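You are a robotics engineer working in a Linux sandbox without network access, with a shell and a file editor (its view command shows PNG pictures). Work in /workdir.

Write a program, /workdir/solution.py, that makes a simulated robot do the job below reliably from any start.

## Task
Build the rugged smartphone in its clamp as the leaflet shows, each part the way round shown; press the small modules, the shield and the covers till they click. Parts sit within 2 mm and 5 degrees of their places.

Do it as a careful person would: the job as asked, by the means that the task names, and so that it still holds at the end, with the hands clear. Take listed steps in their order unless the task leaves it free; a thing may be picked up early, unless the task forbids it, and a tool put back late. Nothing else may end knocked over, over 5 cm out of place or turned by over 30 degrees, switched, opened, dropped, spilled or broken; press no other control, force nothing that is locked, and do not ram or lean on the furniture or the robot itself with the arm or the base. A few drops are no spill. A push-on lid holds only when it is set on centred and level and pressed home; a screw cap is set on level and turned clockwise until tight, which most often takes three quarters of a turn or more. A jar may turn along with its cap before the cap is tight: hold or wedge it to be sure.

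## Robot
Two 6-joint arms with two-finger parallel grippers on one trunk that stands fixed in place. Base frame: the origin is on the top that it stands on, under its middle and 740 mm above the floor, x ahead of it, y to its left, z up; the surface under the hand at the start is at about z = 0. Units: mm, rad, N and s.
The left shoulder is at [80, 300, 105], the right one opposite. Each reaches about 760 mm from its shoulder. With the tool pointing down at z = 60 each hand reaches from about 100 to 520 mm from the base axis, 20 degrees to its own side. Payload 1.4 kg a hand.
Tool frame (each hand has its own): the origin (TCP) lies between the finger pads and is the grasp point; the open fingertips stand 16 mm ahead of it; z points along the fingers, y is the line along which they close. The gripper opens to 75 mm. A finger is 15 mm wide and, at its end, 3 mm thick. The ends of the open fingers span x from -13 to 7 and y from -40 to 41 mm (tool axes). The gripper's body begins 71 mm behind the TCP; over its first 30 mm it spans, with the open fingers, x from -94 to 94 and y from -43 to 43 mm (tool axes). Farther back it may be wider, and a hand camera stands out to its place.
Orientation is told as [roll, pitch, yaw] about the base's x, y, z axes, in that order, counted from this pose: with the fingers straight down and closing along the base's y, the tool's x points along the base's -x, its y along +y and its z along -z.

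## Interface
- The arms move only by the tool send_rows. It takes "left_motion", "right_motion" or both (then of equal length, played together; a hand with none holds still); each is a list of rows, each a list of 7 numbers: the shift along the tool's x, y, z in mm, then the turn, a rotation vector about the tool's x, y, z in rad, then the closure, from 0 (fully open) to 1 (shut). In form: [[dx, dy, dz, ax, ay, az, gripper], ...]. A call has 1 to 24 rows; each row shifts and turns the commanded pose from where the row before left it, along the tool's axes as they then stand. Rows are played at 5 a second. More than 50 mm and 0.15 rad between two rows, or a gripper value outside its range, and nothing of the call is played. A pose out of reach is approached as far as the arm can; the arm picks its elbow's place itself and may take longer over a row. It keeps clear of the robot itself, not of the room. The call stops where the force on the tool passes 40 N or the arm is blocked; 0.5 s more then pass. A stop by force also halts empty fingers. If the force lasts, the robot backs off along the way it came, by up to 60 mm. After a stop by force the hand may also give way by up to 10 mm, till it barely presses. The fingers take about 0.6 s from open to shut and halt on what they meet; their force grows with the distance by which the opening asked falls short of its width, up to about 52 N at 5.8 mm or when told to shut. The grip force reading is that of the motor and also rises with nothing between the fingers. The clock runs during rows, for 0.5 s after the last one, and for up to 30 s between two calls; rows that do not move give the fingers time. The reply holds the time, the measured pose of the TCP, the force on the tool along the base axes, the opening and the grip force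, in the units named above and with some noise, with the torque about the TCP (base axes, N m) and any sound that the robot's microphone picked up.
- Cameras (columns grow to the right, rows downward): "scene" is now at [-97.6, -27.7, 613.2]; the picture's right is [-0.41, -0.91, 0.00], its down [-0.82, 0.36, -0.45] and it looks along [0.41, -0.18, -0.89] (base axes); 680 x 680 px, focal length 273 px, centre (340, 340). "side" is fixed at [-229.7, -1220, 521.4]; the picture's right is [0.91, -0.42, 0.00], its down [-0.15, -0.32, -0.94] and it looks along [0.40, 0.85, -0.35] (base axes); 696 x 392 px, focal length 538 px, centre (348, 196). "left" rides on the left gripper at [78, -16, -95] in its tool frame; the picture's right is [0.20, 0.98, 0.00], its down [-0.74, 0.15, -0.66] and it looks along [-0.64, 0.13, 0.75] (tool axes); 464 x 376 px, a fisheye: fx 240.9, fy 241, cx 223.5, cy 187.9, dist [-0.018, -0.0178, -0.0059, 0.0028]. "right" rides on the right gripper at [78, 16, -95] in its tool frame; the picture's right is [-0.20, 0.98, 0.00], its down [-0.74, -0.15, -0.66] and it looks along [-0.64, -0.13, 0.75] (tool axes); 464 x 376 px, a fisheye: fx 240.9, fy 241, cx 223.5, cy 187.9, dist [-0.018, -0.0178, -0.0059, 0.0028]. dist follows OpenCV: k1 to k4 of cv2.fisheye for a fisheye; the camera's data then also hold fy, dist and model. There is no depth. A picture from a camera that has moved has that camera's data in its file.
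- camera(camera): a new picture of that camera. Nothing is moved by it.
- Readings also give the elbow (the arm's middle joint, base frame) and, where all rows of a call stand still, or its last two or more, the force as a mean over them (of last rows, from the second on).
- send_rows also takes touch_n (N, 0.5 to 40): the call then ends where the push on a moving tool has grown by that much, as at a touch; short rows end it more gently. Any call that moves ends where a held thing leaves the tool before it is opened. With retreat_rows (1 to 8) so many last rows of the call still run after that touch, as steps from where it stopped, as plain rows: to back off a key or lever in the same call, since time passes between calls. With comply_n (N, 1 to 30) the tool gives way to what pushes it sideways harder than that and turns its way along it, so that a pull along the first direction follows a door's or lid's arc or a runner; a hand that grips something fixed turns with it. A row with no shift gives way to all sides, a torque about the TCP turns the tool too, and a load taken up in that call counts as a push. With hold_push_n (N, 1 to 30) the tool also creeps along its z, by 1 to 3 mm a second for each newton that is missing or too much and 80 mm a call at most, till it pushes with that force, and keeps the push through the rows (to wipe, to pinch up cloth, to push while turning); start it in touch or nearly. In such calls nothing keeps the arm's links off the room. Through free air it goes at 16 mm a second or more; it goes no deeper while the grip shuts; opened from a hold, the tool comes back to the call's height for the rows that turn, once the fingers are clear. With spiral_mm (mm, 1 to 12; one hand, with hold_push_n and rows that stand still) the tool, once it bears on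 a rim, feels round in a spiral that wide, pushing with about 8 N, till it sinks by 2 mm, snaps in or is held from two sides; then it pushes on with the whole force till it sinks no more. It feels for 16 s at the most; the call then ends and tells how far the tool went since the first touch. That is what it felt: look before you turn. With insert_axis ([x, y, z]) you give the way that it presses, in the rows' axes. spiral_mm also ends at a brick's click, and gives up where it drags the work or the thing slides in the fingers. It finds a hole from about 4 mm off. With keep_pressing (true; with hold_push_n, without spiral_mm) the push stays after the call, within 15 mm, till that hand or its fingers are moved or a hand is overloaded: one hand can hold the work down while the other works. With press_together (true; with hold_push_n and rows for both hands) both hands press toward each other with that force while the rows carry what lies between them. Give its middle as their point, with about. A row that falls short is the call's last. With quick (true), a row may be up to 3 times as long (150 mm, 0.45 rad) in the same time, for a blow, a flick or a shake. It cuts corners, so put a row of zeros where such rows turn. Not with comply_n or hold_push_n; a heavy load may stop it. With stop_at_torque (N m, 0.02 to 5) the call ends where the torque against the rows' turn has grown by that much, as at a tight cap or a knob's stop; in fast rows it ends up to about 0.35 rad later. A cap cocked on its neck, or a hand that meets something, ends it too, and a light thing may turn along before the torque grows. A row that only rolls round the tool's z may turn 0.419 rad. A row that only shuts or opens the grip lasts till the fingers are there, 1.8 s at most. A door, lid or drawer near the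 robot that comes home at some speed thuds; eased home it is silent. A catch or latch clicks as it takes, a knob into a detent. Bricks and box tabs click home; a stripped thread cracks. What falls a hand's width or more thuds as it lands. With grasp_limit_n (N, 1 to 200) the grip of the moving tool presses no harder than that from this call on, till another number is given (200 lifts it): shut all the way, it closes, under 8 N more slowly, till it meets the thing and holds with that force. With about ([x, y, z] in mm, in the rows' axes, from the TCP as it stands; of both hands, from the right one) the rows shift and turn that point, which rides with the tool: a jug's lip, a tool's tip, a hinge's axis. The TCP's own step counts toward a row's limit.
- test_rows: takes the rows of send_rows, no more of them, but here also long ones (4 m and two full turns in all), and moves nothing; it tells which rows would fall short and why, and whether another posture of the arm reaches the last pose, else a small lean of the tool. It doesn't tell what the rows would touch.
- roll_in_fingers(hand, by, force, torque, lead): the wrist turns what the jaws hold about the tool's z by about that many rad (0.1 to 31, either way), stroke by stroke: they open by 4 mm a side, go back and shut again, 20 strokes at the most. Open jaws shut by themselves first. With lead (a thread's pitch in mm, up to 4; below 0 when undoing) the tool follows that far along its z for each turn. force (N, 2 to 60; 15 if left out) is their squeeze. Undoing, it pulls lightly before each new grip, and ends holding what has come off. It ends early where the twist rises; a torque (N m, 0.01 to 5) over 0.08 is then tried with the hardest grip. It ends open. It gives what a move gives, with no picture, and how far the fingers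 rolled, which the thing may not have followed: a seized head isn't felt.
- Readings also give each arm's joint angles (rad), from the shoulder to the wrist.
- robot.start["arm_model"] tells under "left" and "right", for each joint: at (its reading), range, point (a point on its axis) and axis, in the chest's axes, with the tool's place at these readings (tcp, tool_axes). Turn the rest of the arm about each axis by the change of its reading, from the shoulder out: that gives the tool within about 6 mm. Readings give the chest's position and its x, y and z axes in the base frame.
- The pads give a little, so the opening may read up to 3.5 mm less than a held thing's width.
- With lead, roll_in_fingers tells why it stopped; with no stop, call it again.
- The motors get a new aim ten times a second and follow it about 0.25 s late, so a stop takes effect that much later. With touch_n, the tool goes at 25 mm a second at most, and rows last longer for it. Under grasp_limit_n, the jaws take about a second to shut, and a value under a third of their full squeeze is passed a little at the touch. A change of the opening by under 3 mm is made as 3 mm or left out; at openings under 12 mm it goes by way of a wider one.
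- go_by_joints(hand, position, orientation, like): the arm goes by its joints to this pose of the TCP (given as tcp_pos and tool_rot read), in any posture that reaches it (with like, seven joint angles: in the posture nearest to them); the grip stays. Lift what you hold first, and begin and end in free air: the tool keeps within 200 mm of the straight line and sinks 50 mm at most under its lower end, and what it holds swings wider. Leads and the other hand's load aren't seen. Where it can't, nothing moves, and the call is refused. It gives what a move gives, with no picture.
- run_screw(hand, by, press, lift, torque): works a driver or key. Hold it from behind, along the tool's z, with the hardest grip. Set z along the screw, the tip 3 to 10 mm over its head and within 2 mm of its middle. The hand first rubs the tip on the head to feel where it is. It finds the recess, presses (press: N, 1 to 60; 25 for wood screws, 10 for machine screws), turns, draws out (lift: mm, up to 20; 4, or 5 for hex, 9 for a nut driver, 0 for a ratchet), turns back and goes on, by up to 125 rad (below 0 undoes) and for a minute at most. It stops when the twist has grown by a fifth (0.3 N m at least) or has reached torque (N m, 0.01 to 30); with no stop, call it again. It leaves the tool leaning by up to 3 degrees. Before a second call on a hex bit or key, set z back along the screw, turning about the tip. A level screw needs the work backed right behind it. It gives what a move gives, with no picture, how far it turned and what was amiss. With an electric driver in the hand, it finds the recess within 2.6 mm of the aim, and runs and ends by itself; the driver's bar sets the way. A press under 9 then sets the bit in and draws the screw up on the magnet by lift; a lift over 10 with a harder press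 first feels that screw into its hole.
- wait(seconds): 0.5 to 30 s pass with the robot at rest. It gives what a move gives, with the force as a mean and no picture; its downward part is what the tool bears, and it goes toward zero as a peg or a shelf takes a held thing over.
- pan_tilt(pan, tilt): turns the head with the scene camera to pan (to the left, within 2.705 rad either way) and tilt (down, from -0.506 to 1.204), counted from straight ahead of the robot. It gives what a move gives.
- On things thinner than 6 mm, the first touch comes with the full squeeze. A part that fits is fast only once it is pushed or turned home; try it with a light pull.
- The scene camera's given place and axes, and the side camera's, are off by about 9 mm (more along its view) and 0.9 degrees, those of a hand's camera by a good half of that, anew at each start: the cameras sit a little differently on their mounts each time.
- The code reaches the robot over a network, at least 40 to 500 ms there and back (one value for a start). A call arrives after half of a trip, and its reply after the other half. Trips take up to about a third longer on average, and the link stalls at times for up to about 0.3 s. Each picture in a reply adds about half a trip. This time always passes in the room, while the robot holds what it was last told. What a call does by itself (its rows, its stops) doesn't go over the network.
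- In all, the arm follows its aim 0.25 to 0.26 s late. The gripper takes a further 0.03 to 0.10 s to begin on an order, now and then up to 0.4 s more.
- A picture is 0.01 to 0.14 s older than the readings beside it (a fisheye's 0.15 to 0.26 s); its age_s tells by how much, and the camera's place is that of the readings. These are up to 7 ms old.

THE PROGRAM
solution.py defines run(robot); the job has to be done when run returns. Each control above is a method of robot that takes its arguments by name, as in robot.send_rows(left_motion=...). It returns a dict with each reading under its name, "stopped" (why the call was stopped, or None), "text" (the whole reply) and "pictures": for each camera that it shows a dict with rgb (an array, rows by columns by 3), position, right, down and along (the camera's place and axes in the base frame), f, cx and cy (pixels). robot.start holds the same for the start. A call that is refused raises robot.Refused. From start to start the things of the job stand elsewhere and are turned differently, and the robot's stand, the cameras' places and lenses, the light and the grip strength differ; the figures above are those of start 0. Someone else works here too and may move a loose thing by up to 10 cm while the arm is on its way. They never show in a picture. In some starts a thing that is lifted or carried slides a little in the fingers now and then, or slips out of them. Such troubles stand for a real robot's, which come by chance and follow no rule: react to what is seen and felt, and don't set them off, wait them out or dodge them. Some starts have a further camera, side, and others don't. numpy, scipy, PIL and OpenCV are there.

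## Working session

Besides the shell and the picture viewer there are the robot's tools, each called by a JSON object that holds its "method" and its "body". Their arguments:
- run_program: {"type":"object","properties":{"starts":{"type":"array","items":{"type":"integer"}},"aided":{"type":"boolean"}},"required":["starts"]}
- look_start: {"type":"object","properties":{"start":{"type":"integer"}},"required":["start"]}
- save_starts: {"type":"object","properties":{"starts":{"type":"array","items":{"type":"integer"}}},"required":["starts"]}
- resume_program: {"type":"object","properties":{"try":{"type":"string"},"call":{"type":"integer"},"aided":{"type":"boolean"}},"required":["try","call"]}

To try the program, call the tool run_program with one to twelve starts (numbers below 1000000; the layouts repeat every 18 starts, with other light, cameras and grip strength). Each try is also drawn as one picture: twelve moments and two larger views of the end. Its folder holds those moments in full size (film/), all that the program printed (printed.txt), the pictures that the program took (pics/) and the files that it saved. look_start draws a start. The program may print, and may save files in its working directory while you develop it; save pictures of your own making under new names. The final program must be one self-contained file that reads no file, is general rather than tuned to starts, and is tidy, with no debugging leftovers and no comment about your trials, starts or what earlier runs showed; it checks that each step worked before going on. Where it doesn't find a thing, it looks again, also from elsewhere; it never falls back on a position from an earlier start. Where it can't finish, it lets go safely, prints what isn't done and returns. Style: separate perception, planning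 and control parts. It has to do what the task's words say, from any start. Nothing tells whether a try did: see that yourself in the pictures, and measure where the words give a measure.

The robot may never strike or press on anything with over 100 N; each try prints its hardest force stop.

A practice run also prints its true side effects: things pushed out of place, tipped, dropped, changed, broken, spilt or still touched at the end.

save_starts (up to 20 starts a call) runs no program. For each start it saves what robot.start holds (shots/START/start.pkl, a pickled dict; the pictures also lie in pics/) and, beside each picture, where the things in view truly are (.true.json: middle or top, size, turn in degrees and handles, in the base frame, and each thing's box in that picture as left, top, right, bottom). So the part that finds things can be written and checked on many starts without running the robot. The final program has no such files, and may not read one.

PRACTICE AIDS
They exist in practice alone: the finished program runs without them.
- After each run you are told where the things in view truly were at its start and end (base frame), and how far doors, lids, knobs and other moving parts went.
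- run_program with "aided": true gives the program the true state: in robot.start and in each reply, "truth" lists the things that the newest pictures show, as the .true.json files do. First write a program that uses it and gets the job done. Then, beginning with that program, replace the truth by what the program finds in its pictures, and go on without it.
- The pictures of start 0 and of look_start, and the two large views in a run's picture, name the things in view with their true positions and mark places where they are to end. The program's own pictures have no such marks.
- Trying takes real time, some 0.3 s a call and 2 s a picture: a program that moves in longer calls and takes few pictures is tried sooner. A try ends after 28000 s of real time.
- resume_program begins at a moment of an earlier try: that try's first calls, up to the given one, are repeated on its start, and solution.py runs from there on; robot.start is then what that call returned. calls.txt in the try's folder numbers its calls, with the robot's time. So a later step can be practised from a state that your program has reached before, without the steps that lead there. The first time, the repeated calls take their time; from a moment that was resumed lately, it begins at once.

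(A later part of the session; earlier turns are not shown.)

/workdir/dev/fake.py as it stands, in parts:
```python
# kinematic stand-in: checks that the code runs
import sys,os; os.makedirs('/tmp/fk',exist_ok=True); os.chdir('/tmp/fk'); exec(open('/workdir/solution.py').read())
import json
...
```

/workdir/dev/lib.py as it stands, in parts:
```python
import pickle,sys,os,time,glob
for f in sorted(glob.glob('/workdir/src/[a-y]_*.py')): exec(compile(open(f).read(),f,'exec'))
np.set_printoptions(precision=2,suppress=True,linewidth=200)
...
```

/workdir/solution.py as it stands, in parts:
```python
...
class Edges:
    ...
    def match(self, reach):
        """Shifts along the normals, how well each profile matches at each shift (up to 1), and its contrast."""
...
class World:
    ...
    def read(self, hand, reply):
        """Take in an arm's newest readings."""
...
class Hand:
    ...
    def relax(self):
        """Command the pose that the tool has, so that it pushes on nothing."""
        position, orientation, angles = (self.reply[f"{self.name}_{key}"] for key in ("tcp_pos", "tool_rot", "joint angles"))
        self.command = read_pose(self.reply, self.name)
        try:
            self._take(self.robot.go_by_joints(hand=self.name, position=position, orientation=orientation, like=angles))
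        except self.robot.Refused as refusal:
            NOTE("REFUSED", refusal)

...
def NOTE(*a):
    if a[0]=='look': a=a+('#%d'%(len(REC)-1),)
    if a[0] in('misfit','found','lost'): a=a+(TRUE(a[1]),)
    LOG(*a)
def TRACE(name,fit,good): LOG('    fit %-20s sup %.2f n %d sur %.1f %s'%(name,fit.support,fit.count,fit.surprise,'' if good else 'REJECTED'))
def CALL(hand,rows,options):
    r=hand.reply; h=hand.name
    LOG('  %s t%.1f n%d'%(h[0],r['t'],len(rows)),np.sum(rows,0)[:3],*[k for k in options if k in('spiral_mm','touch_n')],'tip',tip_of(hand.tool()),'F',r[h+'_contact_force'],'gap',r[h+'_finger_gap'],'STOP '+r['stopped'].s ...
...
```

```bash
cd /workdir && cat src/d_world.py src/e_find.py; cat dev/inject.py; cat dev/all.sh; ls runs | tail -8; df -h /workdir | tail -1
```

```text
# ======================================================================================
# Perception: where the hands and the things truly are
# ======================================================================================

HANDS = ("left", "right")
JOINTS = [0, 1, 3, 4, 5, 6]
LINK_WEIGHTS = np.array([13.7, 10.8, 7.8, 7.8])


def read_pose(reply, hand):
    roll, pitch, yaw = reply[hand + "_tool_rot"]
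    axes = rotation((0, 0, yaw)) @ rotation((0, pitch, 0)) @ rotation((roll, 0, 0)) @ DOWN
    return pose(reply[hand + "_tcp_pos"], axes)


class Chain:
    """The six joints of an arm: a swivel, three joints in one plane, a wrist that swings sideways, and a roll."""

    def __init__(self, start, hand):
        model = start["arm_model"][hand]
        chest = pose(start["chest position"], orthonormal(np.array(start["chest axes"]).T))
        self.rest, self.limits = np.array(model["at"])[JOINTS], np.array(model["range"])[JOINTS]
        self.points = moved(chest, np.array(model["point"])[JOINTS])
        self.axes = unit(np.array(model["axis"])[JOINTS]) @ chest[:3, :3].T
        self.tool = chest @ pose(model["tcp"], orthonormal(np.array(model["tool_axes"]).T))
        wrist = self.points[5] + self.axes[5] * (self.axes[5] @ (self.points[4] - self.points[5]))
        self.wrist_in_tool = moved(inverse(self.tool), wrist)
        self.heading = np.arctan2(*(wrist - self.points[0])[1::-1])
        self.plane = np.cross(self.axes[1], UP) + 1j * UP
        self.links = np.diff(np.vstack([self.points[1:4], wrist]), axis=0) @ self.plane
        self.across = np.cross(self.axes[4], self.axes[5])

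    def forward(self, angles):
        """The tool's pose, and a point on each joint's axis and its direction."""
        motion, points, axes = np.eye(4), [], []
        for axis, point, angle in zip(self.axes, self.points, angles - self.rest):
            points.append(moved(motion, point))
            axes.append(motion[:3, :3] @ axis)
            motion = motion @ screw(axis, point, angle)
        return motion @ self.tool, np.array(points), np.array(axes)

    def solve(self, tool):
        """Joint angles for a pose of the tool, whatever their limits; None if the arm is too short."""
        heading = np.arctan2(*(moved(tool, self.wrist_in_tool) - self.points[0])[1::-1])
        swivel = wrapped(heading - self.heading) * np.sign(self.axes[0, 2])
        tool = screw(self.axes[0], self.points[0], -swivel) @ tool
        turn = tool[:3, :3] @ self.tool[:3, :3].T
        pointing, normal = turn @ self.axes[5], self.axes[1]
        swing = (np.arcsin(np.clip(normal @ pointing, -1, 1)) - np.arcsin(normal @ self.axes[5])) * np.sign(normal @ self.across)
        swung = rotation(self.axes[4] * swing)
        pitch = -np.angle((pointing @ self.plane) / (swung @ self.axes[5] @ self.plane))
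        rolled = (rotation(normal * pitch) @ swung).T @ turn @ self.axes[4]
        roll = np.arctan2(-rolled @ self.across, rolled @ self.axes[4])
        upper, fore, hand = self.links
        span = (moved(tool, self.wrist_in_tool) - self.points[1]) @ self.plane - hand * np.exp(-1j * pitch)
        bend = (abs(span) ** 2 - abs(upper) ** 2 - abs(fore) ** 2) / (2 * abs(upper * fore))
        if abs(bend) > 1:
            return None
        elbow = np.arccos(bend) + np.angle(fore / upper)
        shoulder = -np.angle(span / (upper + fore * np.exp(-1j * elbow)))
        return self.rest + (swivel, shoulder, elbow, pitch - shoulder - elbow, swing, roll)

    def bend(self, angles):
        """How far the elbow is from straight."""
        return angles[2] - self.rest[2] - np.angle(self.links[1] / self.links[0])

    def margin(self, angles):
        """How far the joints are from the nearest limit."""
        return -1.0 if angles is None else min((angles - self.limits[:, 0]).min(), (self.limits[:, 1] - angles).min())


class Posture:
    """An arm as its motors read it. direction tells for each joint which way it moved last."""

    def __init__(self, chain, angles, direction):
        self.angles, self.direction = angles, direction
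        self.tool, self.points, self.axes = chain.forward(angles)
        centres = np.vstack([(self.points[1:4] + self.points[2:5]) / 2, 0.7 * self.points[5] + 0.3 * self.tool[:3, 3]])
        carried = np.arange(4) >= np.array([0, 0, 1, 2, 3, 3])[:, None]
        levers = np.einsum("jlc,jc->jl", centres - self.points[:, None], np.cross(-UP, self.axes))
        load = (levers * carried) @ LINK_WEIGHTS / 1000
        self.causes = np.stack([np.ones(6), load, direction, np.ones(6)])


# What a joint's true angle has beyond its reading: an offset, a sag for each N m of load, a slack against
# the way it last moved, and a drift that changes from posture to posture. Expected values and their spreads:
JOINT_ERRORS = DEG * np.array([[0, 0, 0, 0, 0, 0], [0, 0.04, 0.1, 0.45, 0.85, 0.4],
                               [-0.1, -0.045, 0, 0, -0.04, -0.05], [0, 0, 0, 0, 0, 0]])
JOINT_SPREADS = DEG * np.array([[1.5, 1.2, 1.2, 2, 2, 2.5], [0, 0.03, 0.08, 0.3, 0.4, 0.3],
                                [0.03, 0.02, 0.02, 0.02, 0.02, 0.03], [0.07, 0.07, 0.05, 0.1, 0.18, 0.12]])
DRIFT_RANGE = 0.6
SLACK = np.maximum(np.abs(JOINT_ERRORS[2]), 0.04 * DEG)


class World:
    """A Kalman filter over the arms' errors, the cameras' mounts and the poses of all things.

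    A frame is a pose in the base frame together with its twist's derivatives by the filter's states.
    A thing's holder is the hand or the phone that it moves with, or None for the table."""

    def __init__(self, start):
        self.values, self.slots, self.holder, self.covariance = {}, {}, {}, np.zeros((0, 0))
        self.chains = {hand: Chain(start, hand) for hand in HANDS}
        self.postures, self.gaps, self.lost, self.seated, self.leaflet = {}, {}, set(), set(), None
        self.barred, self.heard = [], collections.Counter()
        for hand in HANDS:
            self.read(hand, start)
            mount = inverse(read_pose(start, hand)) @ Picture(start["pictures"][hand]).pose
            self.set((hand, "joints"), JOINT_ERRORS.copy(), JOINT_SPREADS.ravel())
            self.set((hand, "stand"), np.eye(4), [0.7, 0.7, 0.7, 0.001, 0.001, 0.001])
            self.set((hand, "mount"), mount, [3.5, 3.5, 7, 0.01, 0.01, 0.01])
        self.set(("scene", "mount"), np.eye(4), [7, 7, 12, 0.015, 0.015, 0.015])

    def set(self, key, value, spread, holder=None):
        """Give a state a new value, and forget what was known of it."""
        if key not in self.slots:
            self.slots[key] = slice(len(self.covariance), len(self.covariance) + len(spread))
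            self.covariance = np.pad(self.covariance, (0, len(spread)))
        self.values[key], self.holder[key] = value, holder
        self.lost.discard(key)
        self.forget(key, spread)

    def forget(self, key, spread):
        """Drop what was known of a state in the directions for which a spread is given."""
        index = self.slots[key].start + np.flatnonzero(spread)
        self.covariance[index] = self.covariance[:, index] = 0
        self.loosen(key, spread)

    def loosen(self, key, spread):
        self.covariance[self.slots[key], self.slots[key]] += np.diag(np.square(spread))

    def doubt(self, hand, wholly=False):
        """Trust less what is known of an arm's drift, which a push or a jolt changes, or of all its errors."""
        self.loosen((hand, "joints"), (JOINT_SPREADS * np.array([0.5 * wholly] * 3 + [0.7])[:, None]).ravel())

    def play(self, name, shift, turn):
        """A spread in the directions in which a thing can move: fingers let it slide along their pads and swing between them."""
        closing = np.abs(self.values[name][1, :3]) > 0.7
        return np.repeat((shift, turn), 3) * (np.r_[~closing, closing] if self.holder[name] in HANDS else 1)

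    def read(self, hand, reply):
        """Take in an arm's newest readings."""
        chain, before = self.chains[hand], self.postures.get(hand)
        angles, direction = chain.solve(read_pose(reply, hand)), np.zeros(6)
        self.gaps[hand] = reply[hand + "_finger_gap"]
        if angles is None:
            angles = np.array(reply[hand + "_joint angles"])[JOINTS]
        if before:
            step = angles - before.angles
            direction = np.clip(before.direction + step / SLACK, -1, 1)
            kept = np.ones(24)
            kept[18:] = np.exp(-(np.abs(step) + 0.3 * np.abs(step).max()) / DRIFT_RANGE)
            slot = self.slots[hand, "joints"]
            self.values[hand, "joints"] *= kept.reshape(4, 6)
            self.covariance[slot] *= kept[:, None]
            self.covariance[:, slot] *= kept
            self.loosen((hand, "joints"), JOINT_SPREADS.ravel() * np.sqrt(1 - kept ** 2))
        self.postures[hand] = Posture(chain, angles, direction)

    def _fixed(self, matrix):
        return matrix, np.zeros((6, len(self.covariance)))

    def _extended(self, frame, key):
        result, derivatives = frame[0] @ self.values[key], frame[1].copy()
        derivatives[:, self.slots[key]] += adjoint(result)
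        return result, derivatives

    def tool(self, hand):
        posture = self.postures[hand]
        motion, derivatives = self._extended(self._fixed(np.eye(4)), (hand, "stand"))
        errors, twists = (self.values[hand, "joints"] * posture.causes).sum(0), []
        for axis, point, error in zip(posture.axes, posture.points, errors):
            direction = motion[:3, :3] @ axis
            twists.append(np.r_[np.cross(moved(motion, point), direction), direction])
            motion = motion @ screw(axis, point, error)
        derivatives[:, self.slots[hand, "joints"]] = np.tile(np.transpose(twists), 4) * posture.causes.ravel()
        return motion @ posture.tool, derivatives

    def camera(self, picture):
        carrier = self.tool(picture.camera) if picture.camera in HANDS else self._fixed(picture.pose)
        return self._extended(carrier, (picture.camera, "mount"))

    def thing(self, name):
        if name in HANDS:
            return self.tool(name)
        return self._fixed(np.eye(4)) if name is None else self._extended(self.thing(self.holder[name]), name)

    def things(self):
        return [key for key in self.values if isinstance(key, str) and key not in self.lost]

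    def where(self, name):
        return self.thing(name)[0]

    def seen_from(self, frame, name):
        """A thing's pose in a frame, and the derivatives of its own twist."""
        place, derivatives = self.thing(name)
        return inverse(frame[0]) @ place, adjoint(inverse(place)) @ (derivatives - frame[1])

    def expect(self, picture, name):
        """A thing's pose in a picture's camera frame, and its covariance."""
        placement, derivatives = self.seen_from(self.camera(picture), name)
        return placement, derivatives @ self.covariance @ derivatives.T

    def hand_over(self, name, holder):
        self.values[name], derivatives = self.seen_from(self.thing(holder), name)
        change = np.eye(len(self.covariance))
        change[self.slots[name]] = derivatives
        self.covariance, self.holder[name] = change @ self.covariance @ change.T, holder

    def update(self, frame_of, name, found, information, pull, noise):
        """Take in the normal equations for a thing's twist from the pose found in a frame.

        noise is the covariance of the errors that those equations leave out."""
        damping = np.linalg.inv(np.eye(6) + information @ noise)
        information, pull, taken = damping @ information, damping @ pull, np.zeros(len(self.covariance))
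        for _ in range(2):
            placement, derivatives = self.seen_from(frame_of(), name)
            shared = self.covariance @ derivatives.T
            gain = shared @ np.linalg.inv(np.eye(6) + information @ derivatives @ shared)
            step = gain @ (pull - information @ (to_twist(inverse(found) @ placement) - derivatives @ taken)) - taken
            for key, slot in self.slots.items():
                if key[1] == "joints":
                    self.values[key] = self.values[key] + step[slot].reshape(4, 6)
                else:
                    self.values[key] = self.values[key] @ from_twist(step[slot])
            taken += step
        self.covariance -= gain @ information @ shared.T
        self.covariance = (self.covariance + self.covariance.T) / 2

    def touch(self, name, point, height, spread):
        """Take in the height of a point of a hand or a thing."""
        place = self.where(name)
        up = place[2, :3]
        row = np.r_[up, np.cross(point, up)] / spread
        self.update(lambda: self._fixed(np.eye(4)), name, place, np.outer(row, row),
                    row * (height - moved(place, point)[2]) / spread, np.zeros((6, 6)))

    def errors(self, hand, angles):
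        """What the joints would truly have beyond their readings at these angles."""
        posture = Posture(self.chains[hand], angles, np.zeros(6))
        return (self.values[hand, "joints"] * posture.causes)[:2].sum(0)

    def angles_for(self, hand, target):
        """The angles that the motors would read with the tool truly at the target; None if it is too far."""
        angles = self.chains[hand].solve(inverse(self.values[hand, "stand"]) @ target)
        return None if angles is None else angles - self.errors(hand, angles)
# ======================================================================================
# Perception: finding things whose place is not known
# ======================================================================================

SHAPES, BACKDROPS = ({name: Shape(solids, backdrop=backdrop) for name, solids in {**SOLIDS, "phone": phone_solids()}.items()}
                     for backdrop in (False, True))


def find_phone(picture, camera):
    """The likeness and the pose of the best match for the clamp in a view of the whole table."""
    cell, height, far = 2.5, 17.0, 3000.0
    points = grid(300, 550, cell, height) + (350, 0, 0)
    image, rays, found = picture.sample(picture.project(moved(inverse(camera), points))), unit(grid(80, 135, cell, -far)), []
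    for yaw in np.arange(-110, -69, 4) * DEG:
        labels, colours = cast([(SHAPES["phone"], flat_pose(0, 0, yaw, -far - height))], rays)
        likeness = cv2.matchTemplate(image, cv2.GaussianBlur(picture.paint(colours)[labels], (0, 0), 0.8), cv2.TM_CCOEFF_NORMED)
        row, column = np.add(np.unravel_index(likeness.argmax(), likeness.shape), np.array(labels.shape) // 2)
        found.append((float(likeness.max()), flat_pose(*points[row, column, :2], yaw)))
    return max(found, key=lambda item: item[0])


def find_leaflet(views, phone):
    """The pose of the middle of the leaflet's lower edge, from pictures with their camera poses."""
    half, along = LEAFLET_WIDTH / 2, np.linspace(0, 1, 30)[:, None]
    edges = [((0, -half, 0), (0, half, 0), (0, 0, 1)), ((0, half, 0), (0, half, 160), (0, -1, 0)), ((0, -half, 0), (0, -half, 160), (0, 1, 0))]
    outline = np.array([[start + along * np.subtract(end, start) + np.multiply(inward, offset) for start, end, inward in edges]
                        for offset in (2, 7, -2, -7)]).reshape(2, -1, 3) @ rotation((0, LEAFLET_LEAN, 0)).T
    best = flat_pose(*phone[:2, 3] + (170, 0))
    for shifts, turns in ((grid(110, 260, 10, 0), np.arange(-12, 13, 4)), (grid(12, 16, 2, 0), np.arange(-3, 4))):
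        places, found = shifts.reshape(-1, 3) + best[:3, 3], []
        for yaw in yaw_of(best) + turns * DEG:
            contrast = np.zeros(len(places))
            for picture, camera in views:
                pixels = picture.project(moved(inverse(camera), places[:, None, None] + outline @ rotation((0, 0, yaw)).T))
                paper = [np.minimum(cv2.remap(picture.foreign, np.float32(pixels[:, side]), None, cv2.INTER_LINEAR), 0.5) for side in (0, 1)]
                contrast += ((paper[0] - paper[1]) * picture.inside(pixels).all(1)).sum(1)
            found.append((contrast.max(), flat_pose(*places[contrast.argmax(), :2], yaw)))
        best = max(found, key=lambda item: item[0])[1]
    return best


def scenery(leaflet, chains):
    """Rough shapes of what stands fixed on the table, each with its pose."""
    sheet = prism(rectangle(3, LEAFLET_WIDTH, 1.5), 0, LEAFLET_HEIGHT) @ rotation((0, LEAFLET_LEAN, 0)).T
    foot = Shape([solid(rectangle(76, 200), 20, (50, 50, 50)), solid(square(72), 145, (50, 50, 50))])
    return [(Shape([(sheet, (220, 220, 215), 1.0), solid(rectangle(193, LEAFLET_WIDTH, 96.5), 4, (220, 220, 215))]), leaflet),
            (Shape([solid(circle(90), 25, (90, 90, 90)), solid(square(44), 600, (50, 50, 50))]), pose()),
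            *[(foot, pose(chain.points[0] * (1, 1, 0))) for chain in chains.values()]]


def patches(picture, camera, bodies, within):
    """What lies on the table and is none of the bodies: the middle, the width and the colour of each patch."""
    foreign = picture.foreign > 0.22
    pixels = np.argwhere(foreign)[:, ::-1]
    rays = picture.rays(pixels)
    distance = (camera[2, 3] - 4) / np.maximum(-rays @ camera[2, :3], 1e-3)
    near = (distance < within + 80) & picture.inside(pixels)
    known = np.zeros(foreign.shape, np.uint8)
    known[foreign] = ~near
    known[pixels[near, 1], pixels[near, 0]] = cast(bodies, rays[near])[0] > 0
    free = ndimage.binary_fill_holes(foreign & (cv2.dilate(known, np.ones((3, 3))) == 0))
    depth = cv2.GaussianBlur(cv2.distanceTransform(np.uint8(free), cv2.DIST_L2, 5), (0, 0), 0.8)
    found = []
    while depth.max() > 1.5 and len(found) < 30:
        row, column = np.unravel_index(depth.argmax(), depth.shape)
        radius, ray = float(depth[row, column]), picture.rays(np.array([column, row], float))
        distance = (camera[2, 3] - 4) / max(-ray @ camera[2, :3], 1e-3)
        disc = cv2.circle(np.zeros_like(known), (int(column), int(row)), int(radius), 1, -1)
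        if distance < within:
            found.append((moved(camera, ray * distance), 2 * radius * distance / picture.focal[0], picture.rgb[disc > 0].mean(0)))
        cv2.circle(depth, (int(column), int(row)), int(1.8 * radius + 3), 0, -1)
    return found


def mean_colour(part):
    """The colour of a part's middle, as seen from all around at a slant."""
    shape, half, colours = SHAPES[part.name], part.size[:2].min() / 2, []
    for quarter in range(4):
        placement = pose((0, 0, 300), rotation((0.75 * np.pi, 0, 0))) @ flat_pose(0, 0, quarter * np.pi / 2 + 0.4, -4)
        labels, paints = cast([(shape, placement)], unit(grid(0.8 * half, 0.8 * half, half / 8, 300)))
        colours.append(paints[labels[labels > 0]].mean(0))
    return np.mean(colours, 0)


MEAN_COLOURS = {name: mean_colour(part) for name, part in PARTS.items()}


class Likeness:
    """How a shape at a pose compares with a picture; each figure goes up to 1.

    shown: the share of it that nothing hides. filled: the share of that which isn't bare table. colours: how
    well its colours agree. free: the share of its outline with no known thing behind it; clean: of that, bare table."""

    def __init__(self, picture, shape, placement, others):
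        corners = picture.project(moved(placement, shape.corners))
        low, high = corners.min(0), corners.max(0)
        cell, border = np.clip((high - low).mean() / 50, 0.5, 3), 3.5 + 0.04 * (high - low).mean()
        pixels = grid(*np.minimum((high - low) / 2 + border, 250), cell, 0)[..., :2] + (low + high) / 2
        rays, inside = picture.rays(pixels), picture.inside(pixels)
        labels, colours = cast([(shape, placement)] + list(others), rays)
        whole, own = cast([(shape, placement)], rays)[0] > 0, (labels > 0) & (labels <= len(shape.planes)) & inside
        self.shown, self.filled, self.colours, self.free, self.clean = own.sum() / max(whole.sum(), 1), 1.0, 0.0, 0.0, 0.0
        if own.sum() < 12:
            return
        apart = ndimage.distance_transform_edt(~whole) * cell
        rim = (apart > 1.8) & (apart <= border)
        open_rim = rim & inside & (labels == 0)
        foreign = cv2.remap(picture.foreign, np.float32(pixels), None, cv2.INTER_LINEAR) > 0.25
        model = cv2.GaussianBlur(picture.paint(colours)[labels], (0, 0), np.hypot(0.9, 0.7) / cell)
        error = (log_colours(cv2.GaussianBlur(picture.sample(pixels), (0, 0), 0.7 / cell)) - log_colours(model))[own]
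        gloss = np.clip(np.median(error[:, 0]), -0.6, 0.7)
        tolerance = 0.22 + 0.25 * np.linalg.norm(log_colours(model)[own][:, 1:], axis=1)
        misfit = ((error[:, 0] - gloss) / 0.35) ** 2 + ((gloss + 0.15) / 0.9) ** 2 + (error[:, 1:] ** 2).sum(1) / tolerance ** 2
        self.colours, self.filled = np.exp(-0.5 * misfit).mean(), foreign[own].mean()
        self.free, self.clean = open_rim.sum() / rim.sum(), (open_rim & ~foreign).sum() / max(open_rim.sum(), 1)


def may_be(part, picture, width, colour):
    """Whether a patch has roughly the width and the colour of a part."""
    expected = log_colours(picture.paint(MEAN_COLOURS[part.name]))
    difference = log_colours(colour) - expected
    return (0.5 < width / (part.size[:2].min() + 0.3 * part.size[2]) < 1.4 and -1.2 < difference[0] < 1.4
            and np.hypot(*difference[1:]) < 0.45 + 0.4 * np.hypot(*expected[1:]))


def fits_near(part, picture, guess, radius, others, backdrop=None):
    """Fits of a part at any turn near a guess, each with its likeness; the best first.

    With the other things given once more as a backdrop, the part's distance and lean are left open too."""
    shape, period, eye = SHAPES[part.name], 2 * np.pi / part.turns, inverse(guess)[:3, 3]
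    cell = max(0.8 * np.linalg.norm(eye) / picture.focal[0], part.radius / 20)
    count = int(period / min(1.8 * cell / part.radius, 0.26)) + 1
    turns = wrapped(np.arange(count) * period / count, period)
    best, fits = search(picture, shape, guess, radius + 3 * cell, turns, cell, part.size[2] / 2, others)[0][1], []
    lean, depth, reaches = (0.15, 0.04, (6, 4, 3, 2, 1.5)) if backdrop else (0.01, 0, (4, 2, 1.5))
    for turn in (0, np.pi) if part.turns == 1 else (0,):
        start, spread = best @ flat_pose(0, 0, turn), np.diag(np.square([2 * cell, 2 * cell, 1.2, lean, lean, 0.15]))
        spread[:3, :3] += np.outer(*[depth * inverse(start)[:3, 3]] * 2)
        fit = Fit(picture, shape, start, spread, backdrop or others, reaches, 300)
        fit.likeness = Likeness(picture, shape, fit.pose, backdrop or others)
        fit.score = fit.support * fit.likeness.colours * np.sqrt(fit.likeness.filled)
        fits.append(fit)
    return sorted(fits, key=lambda each: -each.score)


# Fault injection: drops the part in the hand near the end of some carries.
import random
_send=Hand.send; DROPS=collections.Counter()
def send(s,rows,**o):
    job=JOB[0]; part=job.held_by(s); seed=int(abs(job.robot.start['left_tcp_pos'][2])*1000)
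    if INJECT(job) and part and len(rows)>=5 and not o and not DROPS[part.name]:
        rnd=random.Random(seed+len(REC)); end=s.tool()
        for r in rows: end=end@from_twist(r)
        if apart(end,job.world.where('phone'))[0]<130 and rnd.random()<0.55:
            DROPS[part.name]+=1; k=max(len(rows)-rnd.choice((0,1,2,2,3,3,4)),2); _send(s,rows[:k-1]); gap=s.gap()
            s.closure=1-min(gap+8,75)/75; _send(s,rows[k-1:k]+[STILL]*2); LOG('INJECT',part.name); s.shift(12*UP); s.set_gap(0); return False
    return _send(s,rows,**o)
Hand.send=send
INJECT=lambda job:True
#!/bin/bash
python /workdir/dev/st.py $1; python /workdir/dev/ev.py $1 | grep -v " 1 $"; for r in /workdir/runs/$1*; do echo -n "${r##*start} $(grep HEARD $r/log.txt | grep -o 'snap' | wc -l)-$(grep HEARD $r/log.txt | grep -o 'pop' | wc -l) | "; done; echo
028_start51
028_start53
029_start54
029_start55
029_start56
029_start57
029_start58
029_start59
/dev/vda        252G   12G   70G  15% /
```

```bash
cd /workdir && ls runs/029_start59 && ls runs/029_start59/film && cat dev/ev.py && cat dev/st.py && cat runs/029_start59/printed.txt && head -5 runs/029_start59/calls.txt && grep -n "NOTE(\|TRACE(\|CALL(" src/* | cut -c1-150
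```

```text
calls.txt
film
film.png
log.txt
pics
printed.txt
rec.pkl
solution.py
00_0s.png
01_40s.png
02_97s.png
03_149s.png
04_231s.png
05_333s.png
06_522s.png
07_714s.png
08_892s.png
09_1043s.png
10_1288s.png
11_1442s.png
# ev.py run...: parts whose last true pose is not their place
import pickle,sys,glob,numpy as np
exec(open('/workdir/src/a_geometry.py').read()); exec(open('/workdir/src/b_shapes.py').read())
for run in sorted(sum([glob.glob('/workdir/runs/'+a+'*') for a in sys.argv[1:]],[])):
    try: R,V=pickle.load(open(run+'/rec.pkl','rb'))
    except Exception: continue
    T={}
    for n,k,r in R:
        for t in r.get('truth') or []: T[t['name']]=t
    if not V or 'large black camera' not in T: continue
    c=np.round((np.array(T['large black camera']['centre'][:2])-(23,68)-(25,0))/50)*50+(25,0); o=''
    for n,p in PARTS.items():
        t=T.get(n)
        if not t or t['centre'][2]<12: continue
        x,y,z=p.places[0][:3,3]; d=np.array(t['centre'][:2])-c-(y,-x); dy=wrapped(t['yaw']+90,360/p.turns)
        if np.abs(d).max()>1.2 or t['tilt']>1 or abs(dy)>2 or abs(t['foot_top_z'][0]-z)>0.9: o+=' %s d%s yaw%d t%d z%s;'%(n.split()[-1] if 'c' not in n.split()[-1][0] else n[:9],d,dy,t['tilt'],[int(a) for a in t['foot_top_z']])
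    print(run[14:],open(run+'/printed.txt').read().count('is built'),o)
# st.py run...: one line a run: what each part took (p pick, d detour, s spiral, S spiral that snapped/sank, b held press, P finger press, ! setback)
import sys,re,glob
for run in sorted(sum([glob.glob('/workdir/runs/'+a+'*') for a in sys.argv[1:]],[])):
    o=''
    for l in open(run+'/log.txt'):
        if l.startswith('PART'): w=l.split()[1:]; o+=' '+{'camera':w[0][:3]+'C','cover':w[0][:3]+'V'}.get(w[-1],w[-1][:4])+':'
        elif l.startswith('MOVE'): o+='d' if 'spot' in l else 'p'
        elif 'spiral_mm' in l: o+='S' if 'STOP' in l else 's'
        elif l.startswith('bear'): o+='b'
        elif l.startswith('press'): o+='P'
        elif l.startswith('SETBACK'): o+='!' if 'slipped' not in l else 'X'
        elif l.startswith('recover'): o+='?'
        elif l.startswith('barred'): o+='#'
        elif l.startswith('REFUSED'): o+='R'
        elif l.startswith('grip') and 0: o+='g'
        if 'HEARD' in l and 'snap' in l and 'spiral' not in l: o+='*'
        if 'HEARD' in l and 'snap' not in l: o+='<%s>'%l.split('HEARD')[1].strip()[:12]
        if 'STOP' in l and 'spiral' not in l and 'held thing' not in l: o+='[%s]'%l.split('STOP')[1][1:14]
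        if 'REACH' in l: o+='r'
    print(run.split('_start')[1].ljust(3),o)
Setback: no good grip on the green main board.
Setback: no good grip on the green main board.
Setback: no good grip on the green main board.
Setback: no good grip on the green main board.
The phone is built.
calls 939 pics 226 cpu 328
1 1.4 s go_by_joints
2 3.9 s send_rows
3 5.4 s go_by_joints
4 7.8 s send_rows
5 8.0 s camera
src/f_sight.py:99:        TRACE(name, fit, good)
src/f_sight.py:108:        TRACE("phone", fit, True)
src/f_sight.py:144:            NOTE("lost", name)
src/f_sight.py:154:        TRACE(name, fit, True)
src/f_sight.py:158:                TRACE("  wider", other, True)
src/f_sight.py:164:            NOTE("   taken", fit.play, to_twist(inverse(still.pose) @ fit.pose))
src/f_sight.py:182:        NOTE("inspect", name, [(each.score, each.support, each.likeness.clean, each.likeness.shown) for each in fits], apart(fit.po
src/f_sight.py:197:        NOTE("recover", name, fit.score, fit.support, fit.likeness.shown, to_twist(camera @ fit.pose))
src/f_sight.py:222:                    NOTE("found", name, score, (camera @ fit.pose)[:2, 3], name in world.things())
src/f_sight.py:232:        NOTE("look", hand, focus)
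src/g_plan.py:254:            NOTE("detour", cost, direct.get(hold))
src/g_plan.py:257:        NOTE("direct", direct.get(hold))
src/h_hand.py:49:            CALL(self, batch, options)
src/h_hand.py:64:            NOTE("REFUSED", refusal)
src/h_hand.py:127:        NOTE("bear")
src/i_job.py:73:            NOTE("phone", likeness, place[:2, 3])
src/i_job.py:130:        NOTE("misfit", part.name, "looked around", sightings, to_twist(place))
src/i_job.py:191:            NOTE("barred", move.hold.side, move.hold.tilt)
src/i_job.py:219:        NOTE("touch", heights.min() - sunk)
src/i_job.py:237:        NOTE("grip", part.name, tip, hand.gap() - hold.width)
src/i_job.py:323:        NOTE("misfit", part.name, aside, above, lean / DEG)
src/i_job.py:348:            NOTE("room", room.around_fingers(at(0), move.hold.width), room.around_arm(at(0), 0.01))
src/i_job.py:357:            NOTE("pre", to_twist(part.error(self.in_phone(part))) * (1, 1, 1, 57, 57, 57))
src/i_job.py:366:            NOTE("post", to_twist(part.error(self.in_phone(part))) * (1, 1, 1, 57, 57, 57), part.jut(self.in_phone(part)))
src/i_job.py:390:            NOTE("final", to_twist(part.error(self.in_phone(part))) * (1, 1, 1, 57, 57, 57))
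src/i_job.py:399:        NOTE("press", hold.side, hold.tilt)
src/i_job.py:440:        NOTE("MOVE", move.part.name, move.hold.side, move.hold.tilt, "spot" if move.place is None else "place")
src/i_job.py:452:        NOTE("PART", part.name)
src/i_job.py:463:                NOTE("SETBACK", setback)
src/i_job.py:470:                NOTE("secure", part.name)
```

```bash
cd /workdir && cat dev/lg.sh; W=170 dev/lg.sh 029_start59 "green main board" | grep -v "fit \|look" | head -120
```

```text
#!/bin/bash
# lg.sh run partname-prefix [from-pattern]
awk -v p="PART $2" 'index($0,p)==1{f=1;print;next} /^PART /{f=0} f' runs/$1/log.txt | awk -v q="${3:-PART}" '$0~q{g=1} g' | sed -E "s/\[?'stops so far[^']*'\]?//; s/ +/ /g; s/\[ /[/g; s/ \]/]/g" | cut -c1-${W:-170}
PART green main board
direct 0.00
 l t409.0 n1 [-0.19 -0.25 -3.54] tip [327.33 169.41 41.46] F (-0.60 0.30 -0.10) gap 16.10 
 l t410.0 n1 [0. 0. 0.] tip [326.87 169.87 42.09] F (0.00 -0.40 -0.10) gap 42.90 
MOVE green main board (left y 0) 0.00 place
 l t414.7 n20 [-108.64 149.64 -4.97] tip [284.11 371.37 41.57] F (-0.20 0.10 2.60) gap 42.90 
inspect green main board ((0.43 0.78 1.00 1.00) (0.15 0.45 0.96 1.00)) (1.40 0.01)
 l t416.5 n2 [-0.61 0.52 28.09] tip [285.56 371.88 14.5] F (-0.10 0.40 1.40) gap 42.90 
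 l t421.9 n1 [-0.51 1.59 3.34] tip [283.43 372.22 10.38] F (0.60 0.20 1.60) gap 42.90 
 l t422.7 n1 [0.24 -0.5 6.13] tip [283.31 371.77 3.77] F (0.20 0.60 1.10) gap 42.90 
 l t427.9 n1 [-0.27 -0.51 -0.57] tip [283.4 371.35 2.59] F (-1.70 -0.40 0.10) gap 42.90 
 l t428.8 n1 [-0.44 -0.51 -1.34] tip [283.89 371.87 2.78] F (0.00 -0.30 -0.40) gap 42.90 
 l t429.6 n1 [-0.11 -0.06 -0.95] tip [283.95 371.82 3.34] F (0.40 -0.50 -1.10) gap 42.90 
 l t430.5 n1 [-0.14 -0.03 -0.55] tip [284.17 372. 4.37] F (0.90 -0.60 0.30) gap 42.90 
 l t432.7 n1 [0. 0. 0.] tip [284.82 372.19 5.83] F (0.70 -0.90 1.10) gap 0.50 
 l t433.8 n1 [0. 0. 0.] tip [286.23 372.52 6.3] F (-0.70 -0.10 -0.10) gap 42.40 
 l t439.2 n1 [-0.03 7.88 1.94] tip [283.25 371.96 6.03] F (3.10 0.40 3.60) gap 42.40 
 l t440.1 n1 [0.08 3.79 1.35] tip [280.79 371.3 5.85] F (2.10 -1.00 2.60) gap 42.40 
 l t440.9 n1 [0.03 1.44 1.] tip [280.7 371.56 5.8] F (-0.30 -0.20 3.30) gap 42.40 
 l t441.8 n1 [0.18 1.39 0.91] tip [279.68 371.28 5.76] F (1.30 0.50 3.80) gap 42.40 
 l t442.7 n1 [0.17 0.74 0.9] tip [279.48 371.1 5.59] F (0.20 -0.20 3.80) gap 42.40 
 l t443.6 n1 [0.08 0.59 0.79] tip [279.39 371.21 5.72] F (0.20 -0.60 5.30) gap 42.40 
 l t444.4 n1 [0.15 0.57 0.87] tip [279.49 371.03 5.66] F (-0.40 0.20 5.50) gap 42.40 
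 l t445.4 n1 [0.03 0.6 0.84] tip [279.21 370.81 5.43] F (4.10 2.80 6.90) gap 42.40 
 l t447.6 n1 [0. 0. 0.] tip [276.9 369.45 5.34] F (0.40 -0.20 7.20) gap 0.00 
 l t449.1 n1 [0. 0. 0.] tip [276.84 369.07 5.24] F (0.10 0.80 0.10) gap 43.40 
 l t454.7 n1 [0.3 0.3 1.04] tip [272.55 369.22 1.83] F (-0.30 -0.90 -0.30) gap 43.40 STOP the force on the tool passed its limit at 40 N (the readings 
 l t457.0 n1 [0. 0. 0.] tip [273.07 369.47 2.04] F (0.10 -0.70 -0.20) gap 29.90 
 taken [0. 0. 0. 0. 0. 0.] [0. 0. 0. 0. 0. 0.]
grip green main board [1.67 -0.1 -2.51] -1.10
 l t461.8 n1 [0. 0. 0.] tip [272.95 369.01 1.83] F (0.40 0.30 0.10) gap 42.90 
 l t467.1 n2 [0.59 -0.56 -24.95] tip [272.19 368.7 26.05] F (0.00 0.90 -1.10) gap 42.90 
SETBACK no good grip on the green main board
direct 0.22
MOVE green main board (left y 2) 0.00 place
 l t472.9 n24 [2.59 -5.58 -33.25] tip [272.9 367.69 62.38] F (-2.40 0.30 -1.10) gap 42.90 
 l t474.3 n4 [0.38 -0.85 22.43] tip [272.09 367.57 39.88] F (4.20 1.10 1.50) gap 42.90 
inspect green main board ((0.34 0.75 1.00 1.00) (0.12 0.49 0.97 1.00)) (1.12 0.01)
 l t477.0 n2 [1.37 -1.29 27.95] tip [271.92 368.5 12.71] F (0.20 -0.10 1.70) gap 42.90 
 l t480.6 n1 [-0.12 1.14 1.26] tip [271.48 368.46 9.69] F (-0.40 0.00 -1.60) gap 42.90 
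 l t481.4 n1 [0.1 0.73 -1.37] tip [272.09 367.95 9.99] F (0.20 0.60 -2.30) gap 42.90 
 l t482.3 n1 [0.72 0.54 5.52] tip [273.53 368.35 6.42] F (3.00 1.10 0.70) gap 42.90 
 l t483.2 n1 [0.49 -0.62 1.57] tip [273.81 369.15 5.59] F (0.50 0.50 0.50) gap 42.90 
 l t484.1 n1 [-0.02 -0.76 0.71] tip [273.13 369.27 4.33] F (-0.40 -0.20 0.20) gap 42.90 
 l t487.3 n1 [-0.69 -0.82 -0.37] tip [272.93 369. 3.85] F (1.00 -0.40 0.50) gap 42.90 
 l t488.2 n1 [-0.36 -0.47 -0.53] tip [272.93 369. 3.85] F (0.20 0.20 0.60) gap 42.90 
 l t489.0 n1 [-0.29 -0.37 -0.43] tip [272.05 368.01 4.65] F (2.00 1.10 -0.60) gap 42.90 
 l t491.1 n1 [0. 0. 0.] tip [272.33 368.11 5.86] F (0.60 -0.40 0.60) gap 0.00 
 l t492.1 n1 [0. 0. 0.] tip [272.89 368.22 5.97] F (0.20 0.60 0.80) gap 42.90 
 l t495.6 n1 [1.91 -10.5 1.3] tip [265.64 367.91 6.22] F (1.90 -0.10 2.10) gap 42.90 
 l t496.5 n1 [0.5 -2.58 1.23] tip [264.64 367.55 6.04] F (2.00 -0.40 3.10) gap 42.90 
 l t497.3 n1 [0.46 -1.39 0.88] tip [264.32 367.21 6.04] F (0.60 0.30 2.20) gap 42.90 
 l t498.2 n1 [0.62 -1.07 0.83] tip [264.15 367.66 5.64] F (-1.40 -1.80 3.50) gap 42.90 
 l t499.0 n1 [0.26 -1.05 0.59] tip [264.3 367.76 5.71] F (-0.10 -0.50 4.70) gap 42.90 
 l t500.0 n1 [0.23 -1.15 0.63] tip [264.45 368. 5.48] F (2.90 -2.60 6.10) gap 42.90 
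 l t502.1 n1 [0. 0. 0.] tip [259.31 368.57 5.65] F (-2.20 -2.20 5.00) gap 0.00 
 l t503.6 n1 [0. 0. 0.] tip [261.37 368.86 6.48] F (-0.20 0.00 0.00) gap 43.20 
 l t507.3 n1 [2.29 -10.55 1.65] tip [257.6 369.02 6.22] F (2.60 -0.80 8.20) gap 42.90 
 l t509.3 n1 [0. 0. 0.] tip [248.46 368.2 5.69] F (0.30 -0.40 7.00) gap 0.50 
 l t510.9 n1 [0. 0. 0.] tip [247.87 368.43 5.5] F (1.30 -0.90 0.80) gap 42.90 
 l t514.9 n2 [-0.32 4.82 -32.49] tip [247.13 367.07 28.18] F (-3.60 0.20 -1.50) gap 42.90 
SETBACK no good grip on the green main board
detour 0.00 0.80
 l t516.0 n1 [-1.33 -0.54 -13.62] tip [246.75 367.3 42.45] F (-3.70 -1.50 -2.60) gap 42.90 
 l t517.6 n1 [0. 0. 0.] tip [247.48 367.37 43.21] F (-0.70 0.10 -0.40) gap 27.80 
MOVE green main board (left x 3) 0.00 spot
 l t521.6 n16 [2.56 8.71 4.09] tip [251.15 371.27 40.72] F (-0.50 -0.30 -0.30) gap 27.80 
inspect green main board ((0.42 0.77 1.00 1.00) (0.12 0.41 0.98 1.00)) (0.60 0.01)
 l t523.6 n2 [0.33 -1.05 27.64] tip [252.67 370.05 15.11] F (2.10 0.70 2.60) gap 27.80 
 l t529.0 n1 [2.53 -0.23 3.36] tip [249.73 368.53 10.35] F (-1.50 0.50 -0.30) gap 27.80 
 l t529.9 n1 [-0.75 0.39 -1.19] tip [249.49 368.77 10.63] F (-0.80 -1.40 -3.30) gap 27.80 
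 l t530.8 n1 [-0.68 0.11 -0.78] tip [249.28 368.6 10.83] F (0.20 0.00 0.60) gap 27.80 
 l t531.6 n1 [-0.76 0.18 -0.61] tip [250.64 369.29 11.71] F (-0.60 0.60 -0.60) gap 27.80 
 l t532.5 n1 [0.13 -0.02 7.21] tip [250.72 369.17 6.09] F (0.50 1.30 -0.70) gap 27.80 
 l t533.3 n1 [0.06 0.1 1.28] tip [250.14 369.08 4.01] F (-0.30 -0.30 0.20) gap 27.80 
 l t537.8 n1 [-0.63 0.33 -0.81] tip [251.01 369.13 3.54] F (1.30 -0.50 -0.50) gap 27.80 
 l t538.6 n1 [0.37 0.26 -0.83] tip [250.31 369.24 3.81] F (-0.50 0.70 0.20) gap 27.80 
 l t539.5 n1 [-0.1 -0.06 -0.49] tip [250.38 369.28 3.91] F (0.00 0.20 -0.90) gap 27.80 
 l t540.3 n1 [-0.04 -0.07 -0.4] tip [250.54 369.54 4.71] F (0.50 1.30 -0.80) gap 27.80 
 l t542.0 n1 [0. 0. 0.] tip [250.26 369.25 6.37] F (0.00 -0.10 0.50) gap 0.00 
 l t543.0 n1 [0. 0. 0.] tip [250.35 369.21 6.39] F (-0.30 0.20 0.70) gap 28.10 
 l t548.0 n1 [-0.11 0.68 1.71] tip [250.64 370.13 4.63] F (-0.10 0.20 0.70) gap 28.10 
 l t549.4 n1 [0. 0. 0.] tip [250.17 370.14 3.34] F (-0.10 -0.40 0.10) gap 15.90 
 taken [0. 0. 0. 0. 0. 0.] [0. 0. 0. 0. 0. 0.]
grip green main board [-0.04 0.09 -1.47] -1.10
 l t553.6 n1 [0. 0. 0.] tip [250.32 369.95 3.22] F (0.50 0.10 0.20) gap 27.80 
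 l t558.4 n1 [0.12 -0.04 -1.52] tip [249.88 369.79 3.15] F (-0.10 -0.90 -0.90) gap 27.80 
 l t559.2 n1 [-0.27 0. -1.26] tip [250.34 370.19 4.36] F (0.30 -0.20 -0.50) gap 27.80 
 l t560.9 n1 [0. 0. 0.] tip [250.5 370.32 5.69] F (-0.10 -0.80 0.40) gap 0.00 
 l t562.0 n1 [0. 0. 0.] tip [250.53 370.3 5.87] F (-0.90 -0.80 0.50) gap 28.10 
 l t567.0 n2 [-0.46 -0.83 -24.75] tip [249.45 368.48 29.39] F (-1.10 -0.90 -2.50) gap 28.10 
SETBACK no good grip on the green main board
direct 0.80
 l t568.0 n1 [1.24 -1.62 -13.12] tip [247.45 367.31 43.15] F (-3.40 -1.70 -1.70) gap 28.10 
 l t569.1 n1 [0. 0. 0.] tip [248.34 367.38 43.98] F (-0.30 0.60 0.30) gap 42.90 
MOVE green main board (left y 0) 0.00 place
 l t573.2 n16 [-6.72 3.65 2.47] tip [252.8 370.45 42.63] F (0.20 -0.20 1.20) gap 42.90 
inspect green main board ((0.42 0.79 1.00 1.00) (0.15 0.45 0.96 1.00)) (1.74 0.01)
 l t575.1 n2 [-0.56 -0.26 28.04] tip [254.19 370.14 13.57] F (-0.80 0.40 1.60) gap 42.90 
 l t580.3 n1 [-1.02 0.1 1.66] tip [253.4 370.62 11.39] F (1.10 0.90 1.20) gap 42.90 
 l t581.1 n1 [-0.28 -0.67 6.29] tip [253.91 371.26 5.97] F (-0.10 0.10 0.90) gap 42.90 
 l t586.3 n1 [0.07 0.06 0.88] tip [253.02 370.36 3.93] F (-0.40 0.10 -0.40) gap 42.90 
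 l t587.2 n1 [-0.46 -0.72 -0.95] tip [253.96 371.74 4.52] F (3.10 1.60 0.70) gap 42.90 
 l t588.0 n1 [0.36 0.13 -0.37] tip [254.46 371.83 4.41] F (0.10 -0.20 -0.30) gap 42.90 
 l t588.9 n1 [0.32 0.4 -0.42] tip [254.2 371.71 4.59] F (0.50 0.40 0.00) gap 42.90 
 l t589.7 n1 [0.28 0.23 -0.31] tip [254.91 371.74 5.49] F (-0.10 -1.60 0.70) gap 42.90 
 l t590.6 n1 [0.28 0.59 0.22] tip [253.85 370.89 5.33] F (-0.30 -0.80 -0.50) gap 42.90 
 l t592.8 n1 [0. 0. 0.] tip [253.79 370.51 6.11] F (-0.90 0.00 1.60) gap 0.00 
 l t594.4 n1 [0. 0. 0.] tip [254.11 370.71 6.31] F (0.10 -0.20 0.00) gap 42.40 
 l t599.6 n1 [-0.56 -1.02 1.17] tip [255.23 371.63 4.21] F (-1.50 0.40 0.10) gap 42.40 
 l t600.5 n1 [0.22 0.32 -0.71] tip [254.83 371.7 4.24] F (1.00 0.60 1.10) gap 42.40 
 l t601.4 n1 [0.27 0.02 -0.54] tip [253.45 370.59 4.71] F (-0.80 0.70 -0.60) gap 42.40 
 l t602.2 n1 [-0.16 -0.86 -0.23] tip [254.77 371.42 5.61] F (-0.80 -0.30 -1.10) gap 42.40 
 l t603.1 n1 [0.11 0.02 0.31] tip [254.52 371.21 5.37] F (-1.40 -0.30 -1.50) gap 42.40 
 l t605.1 n1 [0. 0. 0.] tip [254.94 371.68 6.3] F (-1.00 -1.30 -0.60) gap 0.00 
 l t606.1 n1 [0. 0. 0.] tip [255.31 371.72 6.53] F (-0.40 0.20 0.20) gap 42.90 
 l t611.5 n1 [1.04 3.79 1.48] tip [251.67 369.01 4.23] F (0.80 0.20 -0.30) gap 42.90 
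 l t612.3 n1 [-0.45 -0.4 -0.7] tip [251.78 369.19 4.76] F (-1.90 -2.00 0.10) gap 42.90 
 l t614.4 n1 [0. 0. 0.] tip [252.93 370.09 6.17] F (-0.10 -0.80 0.60) gap 0.00 
 l t615.6 n1 [0. 0. 0.] tip [254.82 370.83 6.7] F (0.90 -0.80 0.20) gap 43.20 
```

```bash
cd /workdir && cat > dev/final.py <<'EOF'
# builds the clean solution.py from src/
import glob,re,py_compile
parts=[]
for f in sorted(glob.glob('/workdir/src/[a-y]_*.py')):
    out=[]
    for l in open(f).read().split('\n'):
        s=l.strip()
        if s.startswith('NOTE("REFUSED"'):
            out[-1]=out[-1].replace(' as refusal',''); out.append(l[:len(l)-len(l.lstrip())]+'pass'); continue
        if re.match(r'(NOTE|TRACE|CALL)\(',s): continue
        out.append(l)
    parts.append('\n'.join(out).strip('\n'))
open('/workdir/solution.py','w').write('\n\n\n'.join(parts)+'\n')
py_compile.compile('/workdir/solution.py')
EOF
python dev/final.py && wc solution.py && grep -n "NOTE\|TRACE\|CALL\|truth" solution.py; python -m pyflakes solution.py 2>&1 | head; python dev/st.py 024 029
```

```text
  2193  13409 116706 solution.py
python3.13: No module named pyflakes
29   larC:pS smaC:pS earp:p!pS golC:psb* boar:pss shie:pb* jack:psb* modu:psb* loud:pS buzz:dpsb* read:pS batt:ps blaV:psb* greV:psb* door:pss!pss!pss!pss!pss!pS*
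43   larC:pS smaC:psS earp:psb* golC:dpSb* boar:ps shie:p!pb* jack:####pS modu:psb* loud:psb* buzz:pS read:pSSb* batt:dps blaV:pS greV:psb* door:pSb*
45   larC:dpS smaC:pS earp:p!psb* golC:pS boar:ps shie:pb* jack:pS modu:pS loud:p!p!p!p!dpsb* buzz:pS read:pS batt:ps blaV:psb* greV:pS door:pss!pss!psb*
50   larC:pS smaC:pS earp:pS golC:psbsb<pop, pop>[the force on ]psbsbPb*PbPb*Pb* boar:ps shie:pb* jack:pS modu:pS loud:psb* buzz:pS read:psb* batt:ps blaV:dpsb* greV:##dpS door:pS
52   larC:pS smaC:pS earp:psb* golC:pS boar:pss shie:pb* jack:dpsb* modu:pS loud:dppsb* buzz:pS read:psb* batt:ps blaV:psb* greV:psb* door:pSbSbPb*
53   larC:pS smaC:dpS earp:pS golC:pS boar:ps shie:pb* jack:psb* modu:prs!psb* loud:pS buzz:pS read:pS batt:ps blaV:dpS greV:pS door:dpss!pSbS
54   larC:p!pS smaC:pS earp:pS golC:pS boar:ps shie:pb* jack:pS modu:psss!psss!psss!pS loud:psb* buzz:pS read:pS batt:ps blaV:pb* greV:pb* door:psS
55   larC:pS smaC:p!pS earp:p!pS golC:pS boar:####dps shie:pb* jack:psb* modu:ps* loud:ps* buzz:pS read:pS batt:ps blaV:pb* greV:pb* door:psS!pS
56   larC:pS smaC:pS earp:pS golC:pS boar:ps shie:pb* jack:psS modu:ps* loud:psb* buzz:pS read:psbsb<pop, pop>PbPb*PbPb*Pb* batt:ps blaV:dpb* greV:pb* door:dpSb*
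57   larC:pS smaC:pS earp:dpsb* golC:psS boar:pXps shie:pb* jack:pS modu:pS loud:pS buzz:pS read:pS batt:######dpXps blaV:dpbb* greV:pbbPb* door:dpsbs!psbPb*
58   larC:psb* smaC:pS earp:pS golC:psS boar:ps shie:pb* jack:dpssb* modu:pS loud:pS buzz:psb* read:pS batt:dps blaV:pb* greV:pb* door:psb*
59   larC:pS smaC:pS earp:pS golC:pS boar:p[the force on ]!p!d!p!ps shie:pb* jack:psb* modu:#dpS loud:pS buzz:pS read:pS batt:ps blaV:dpb* greV:pb* door:psSb*
```

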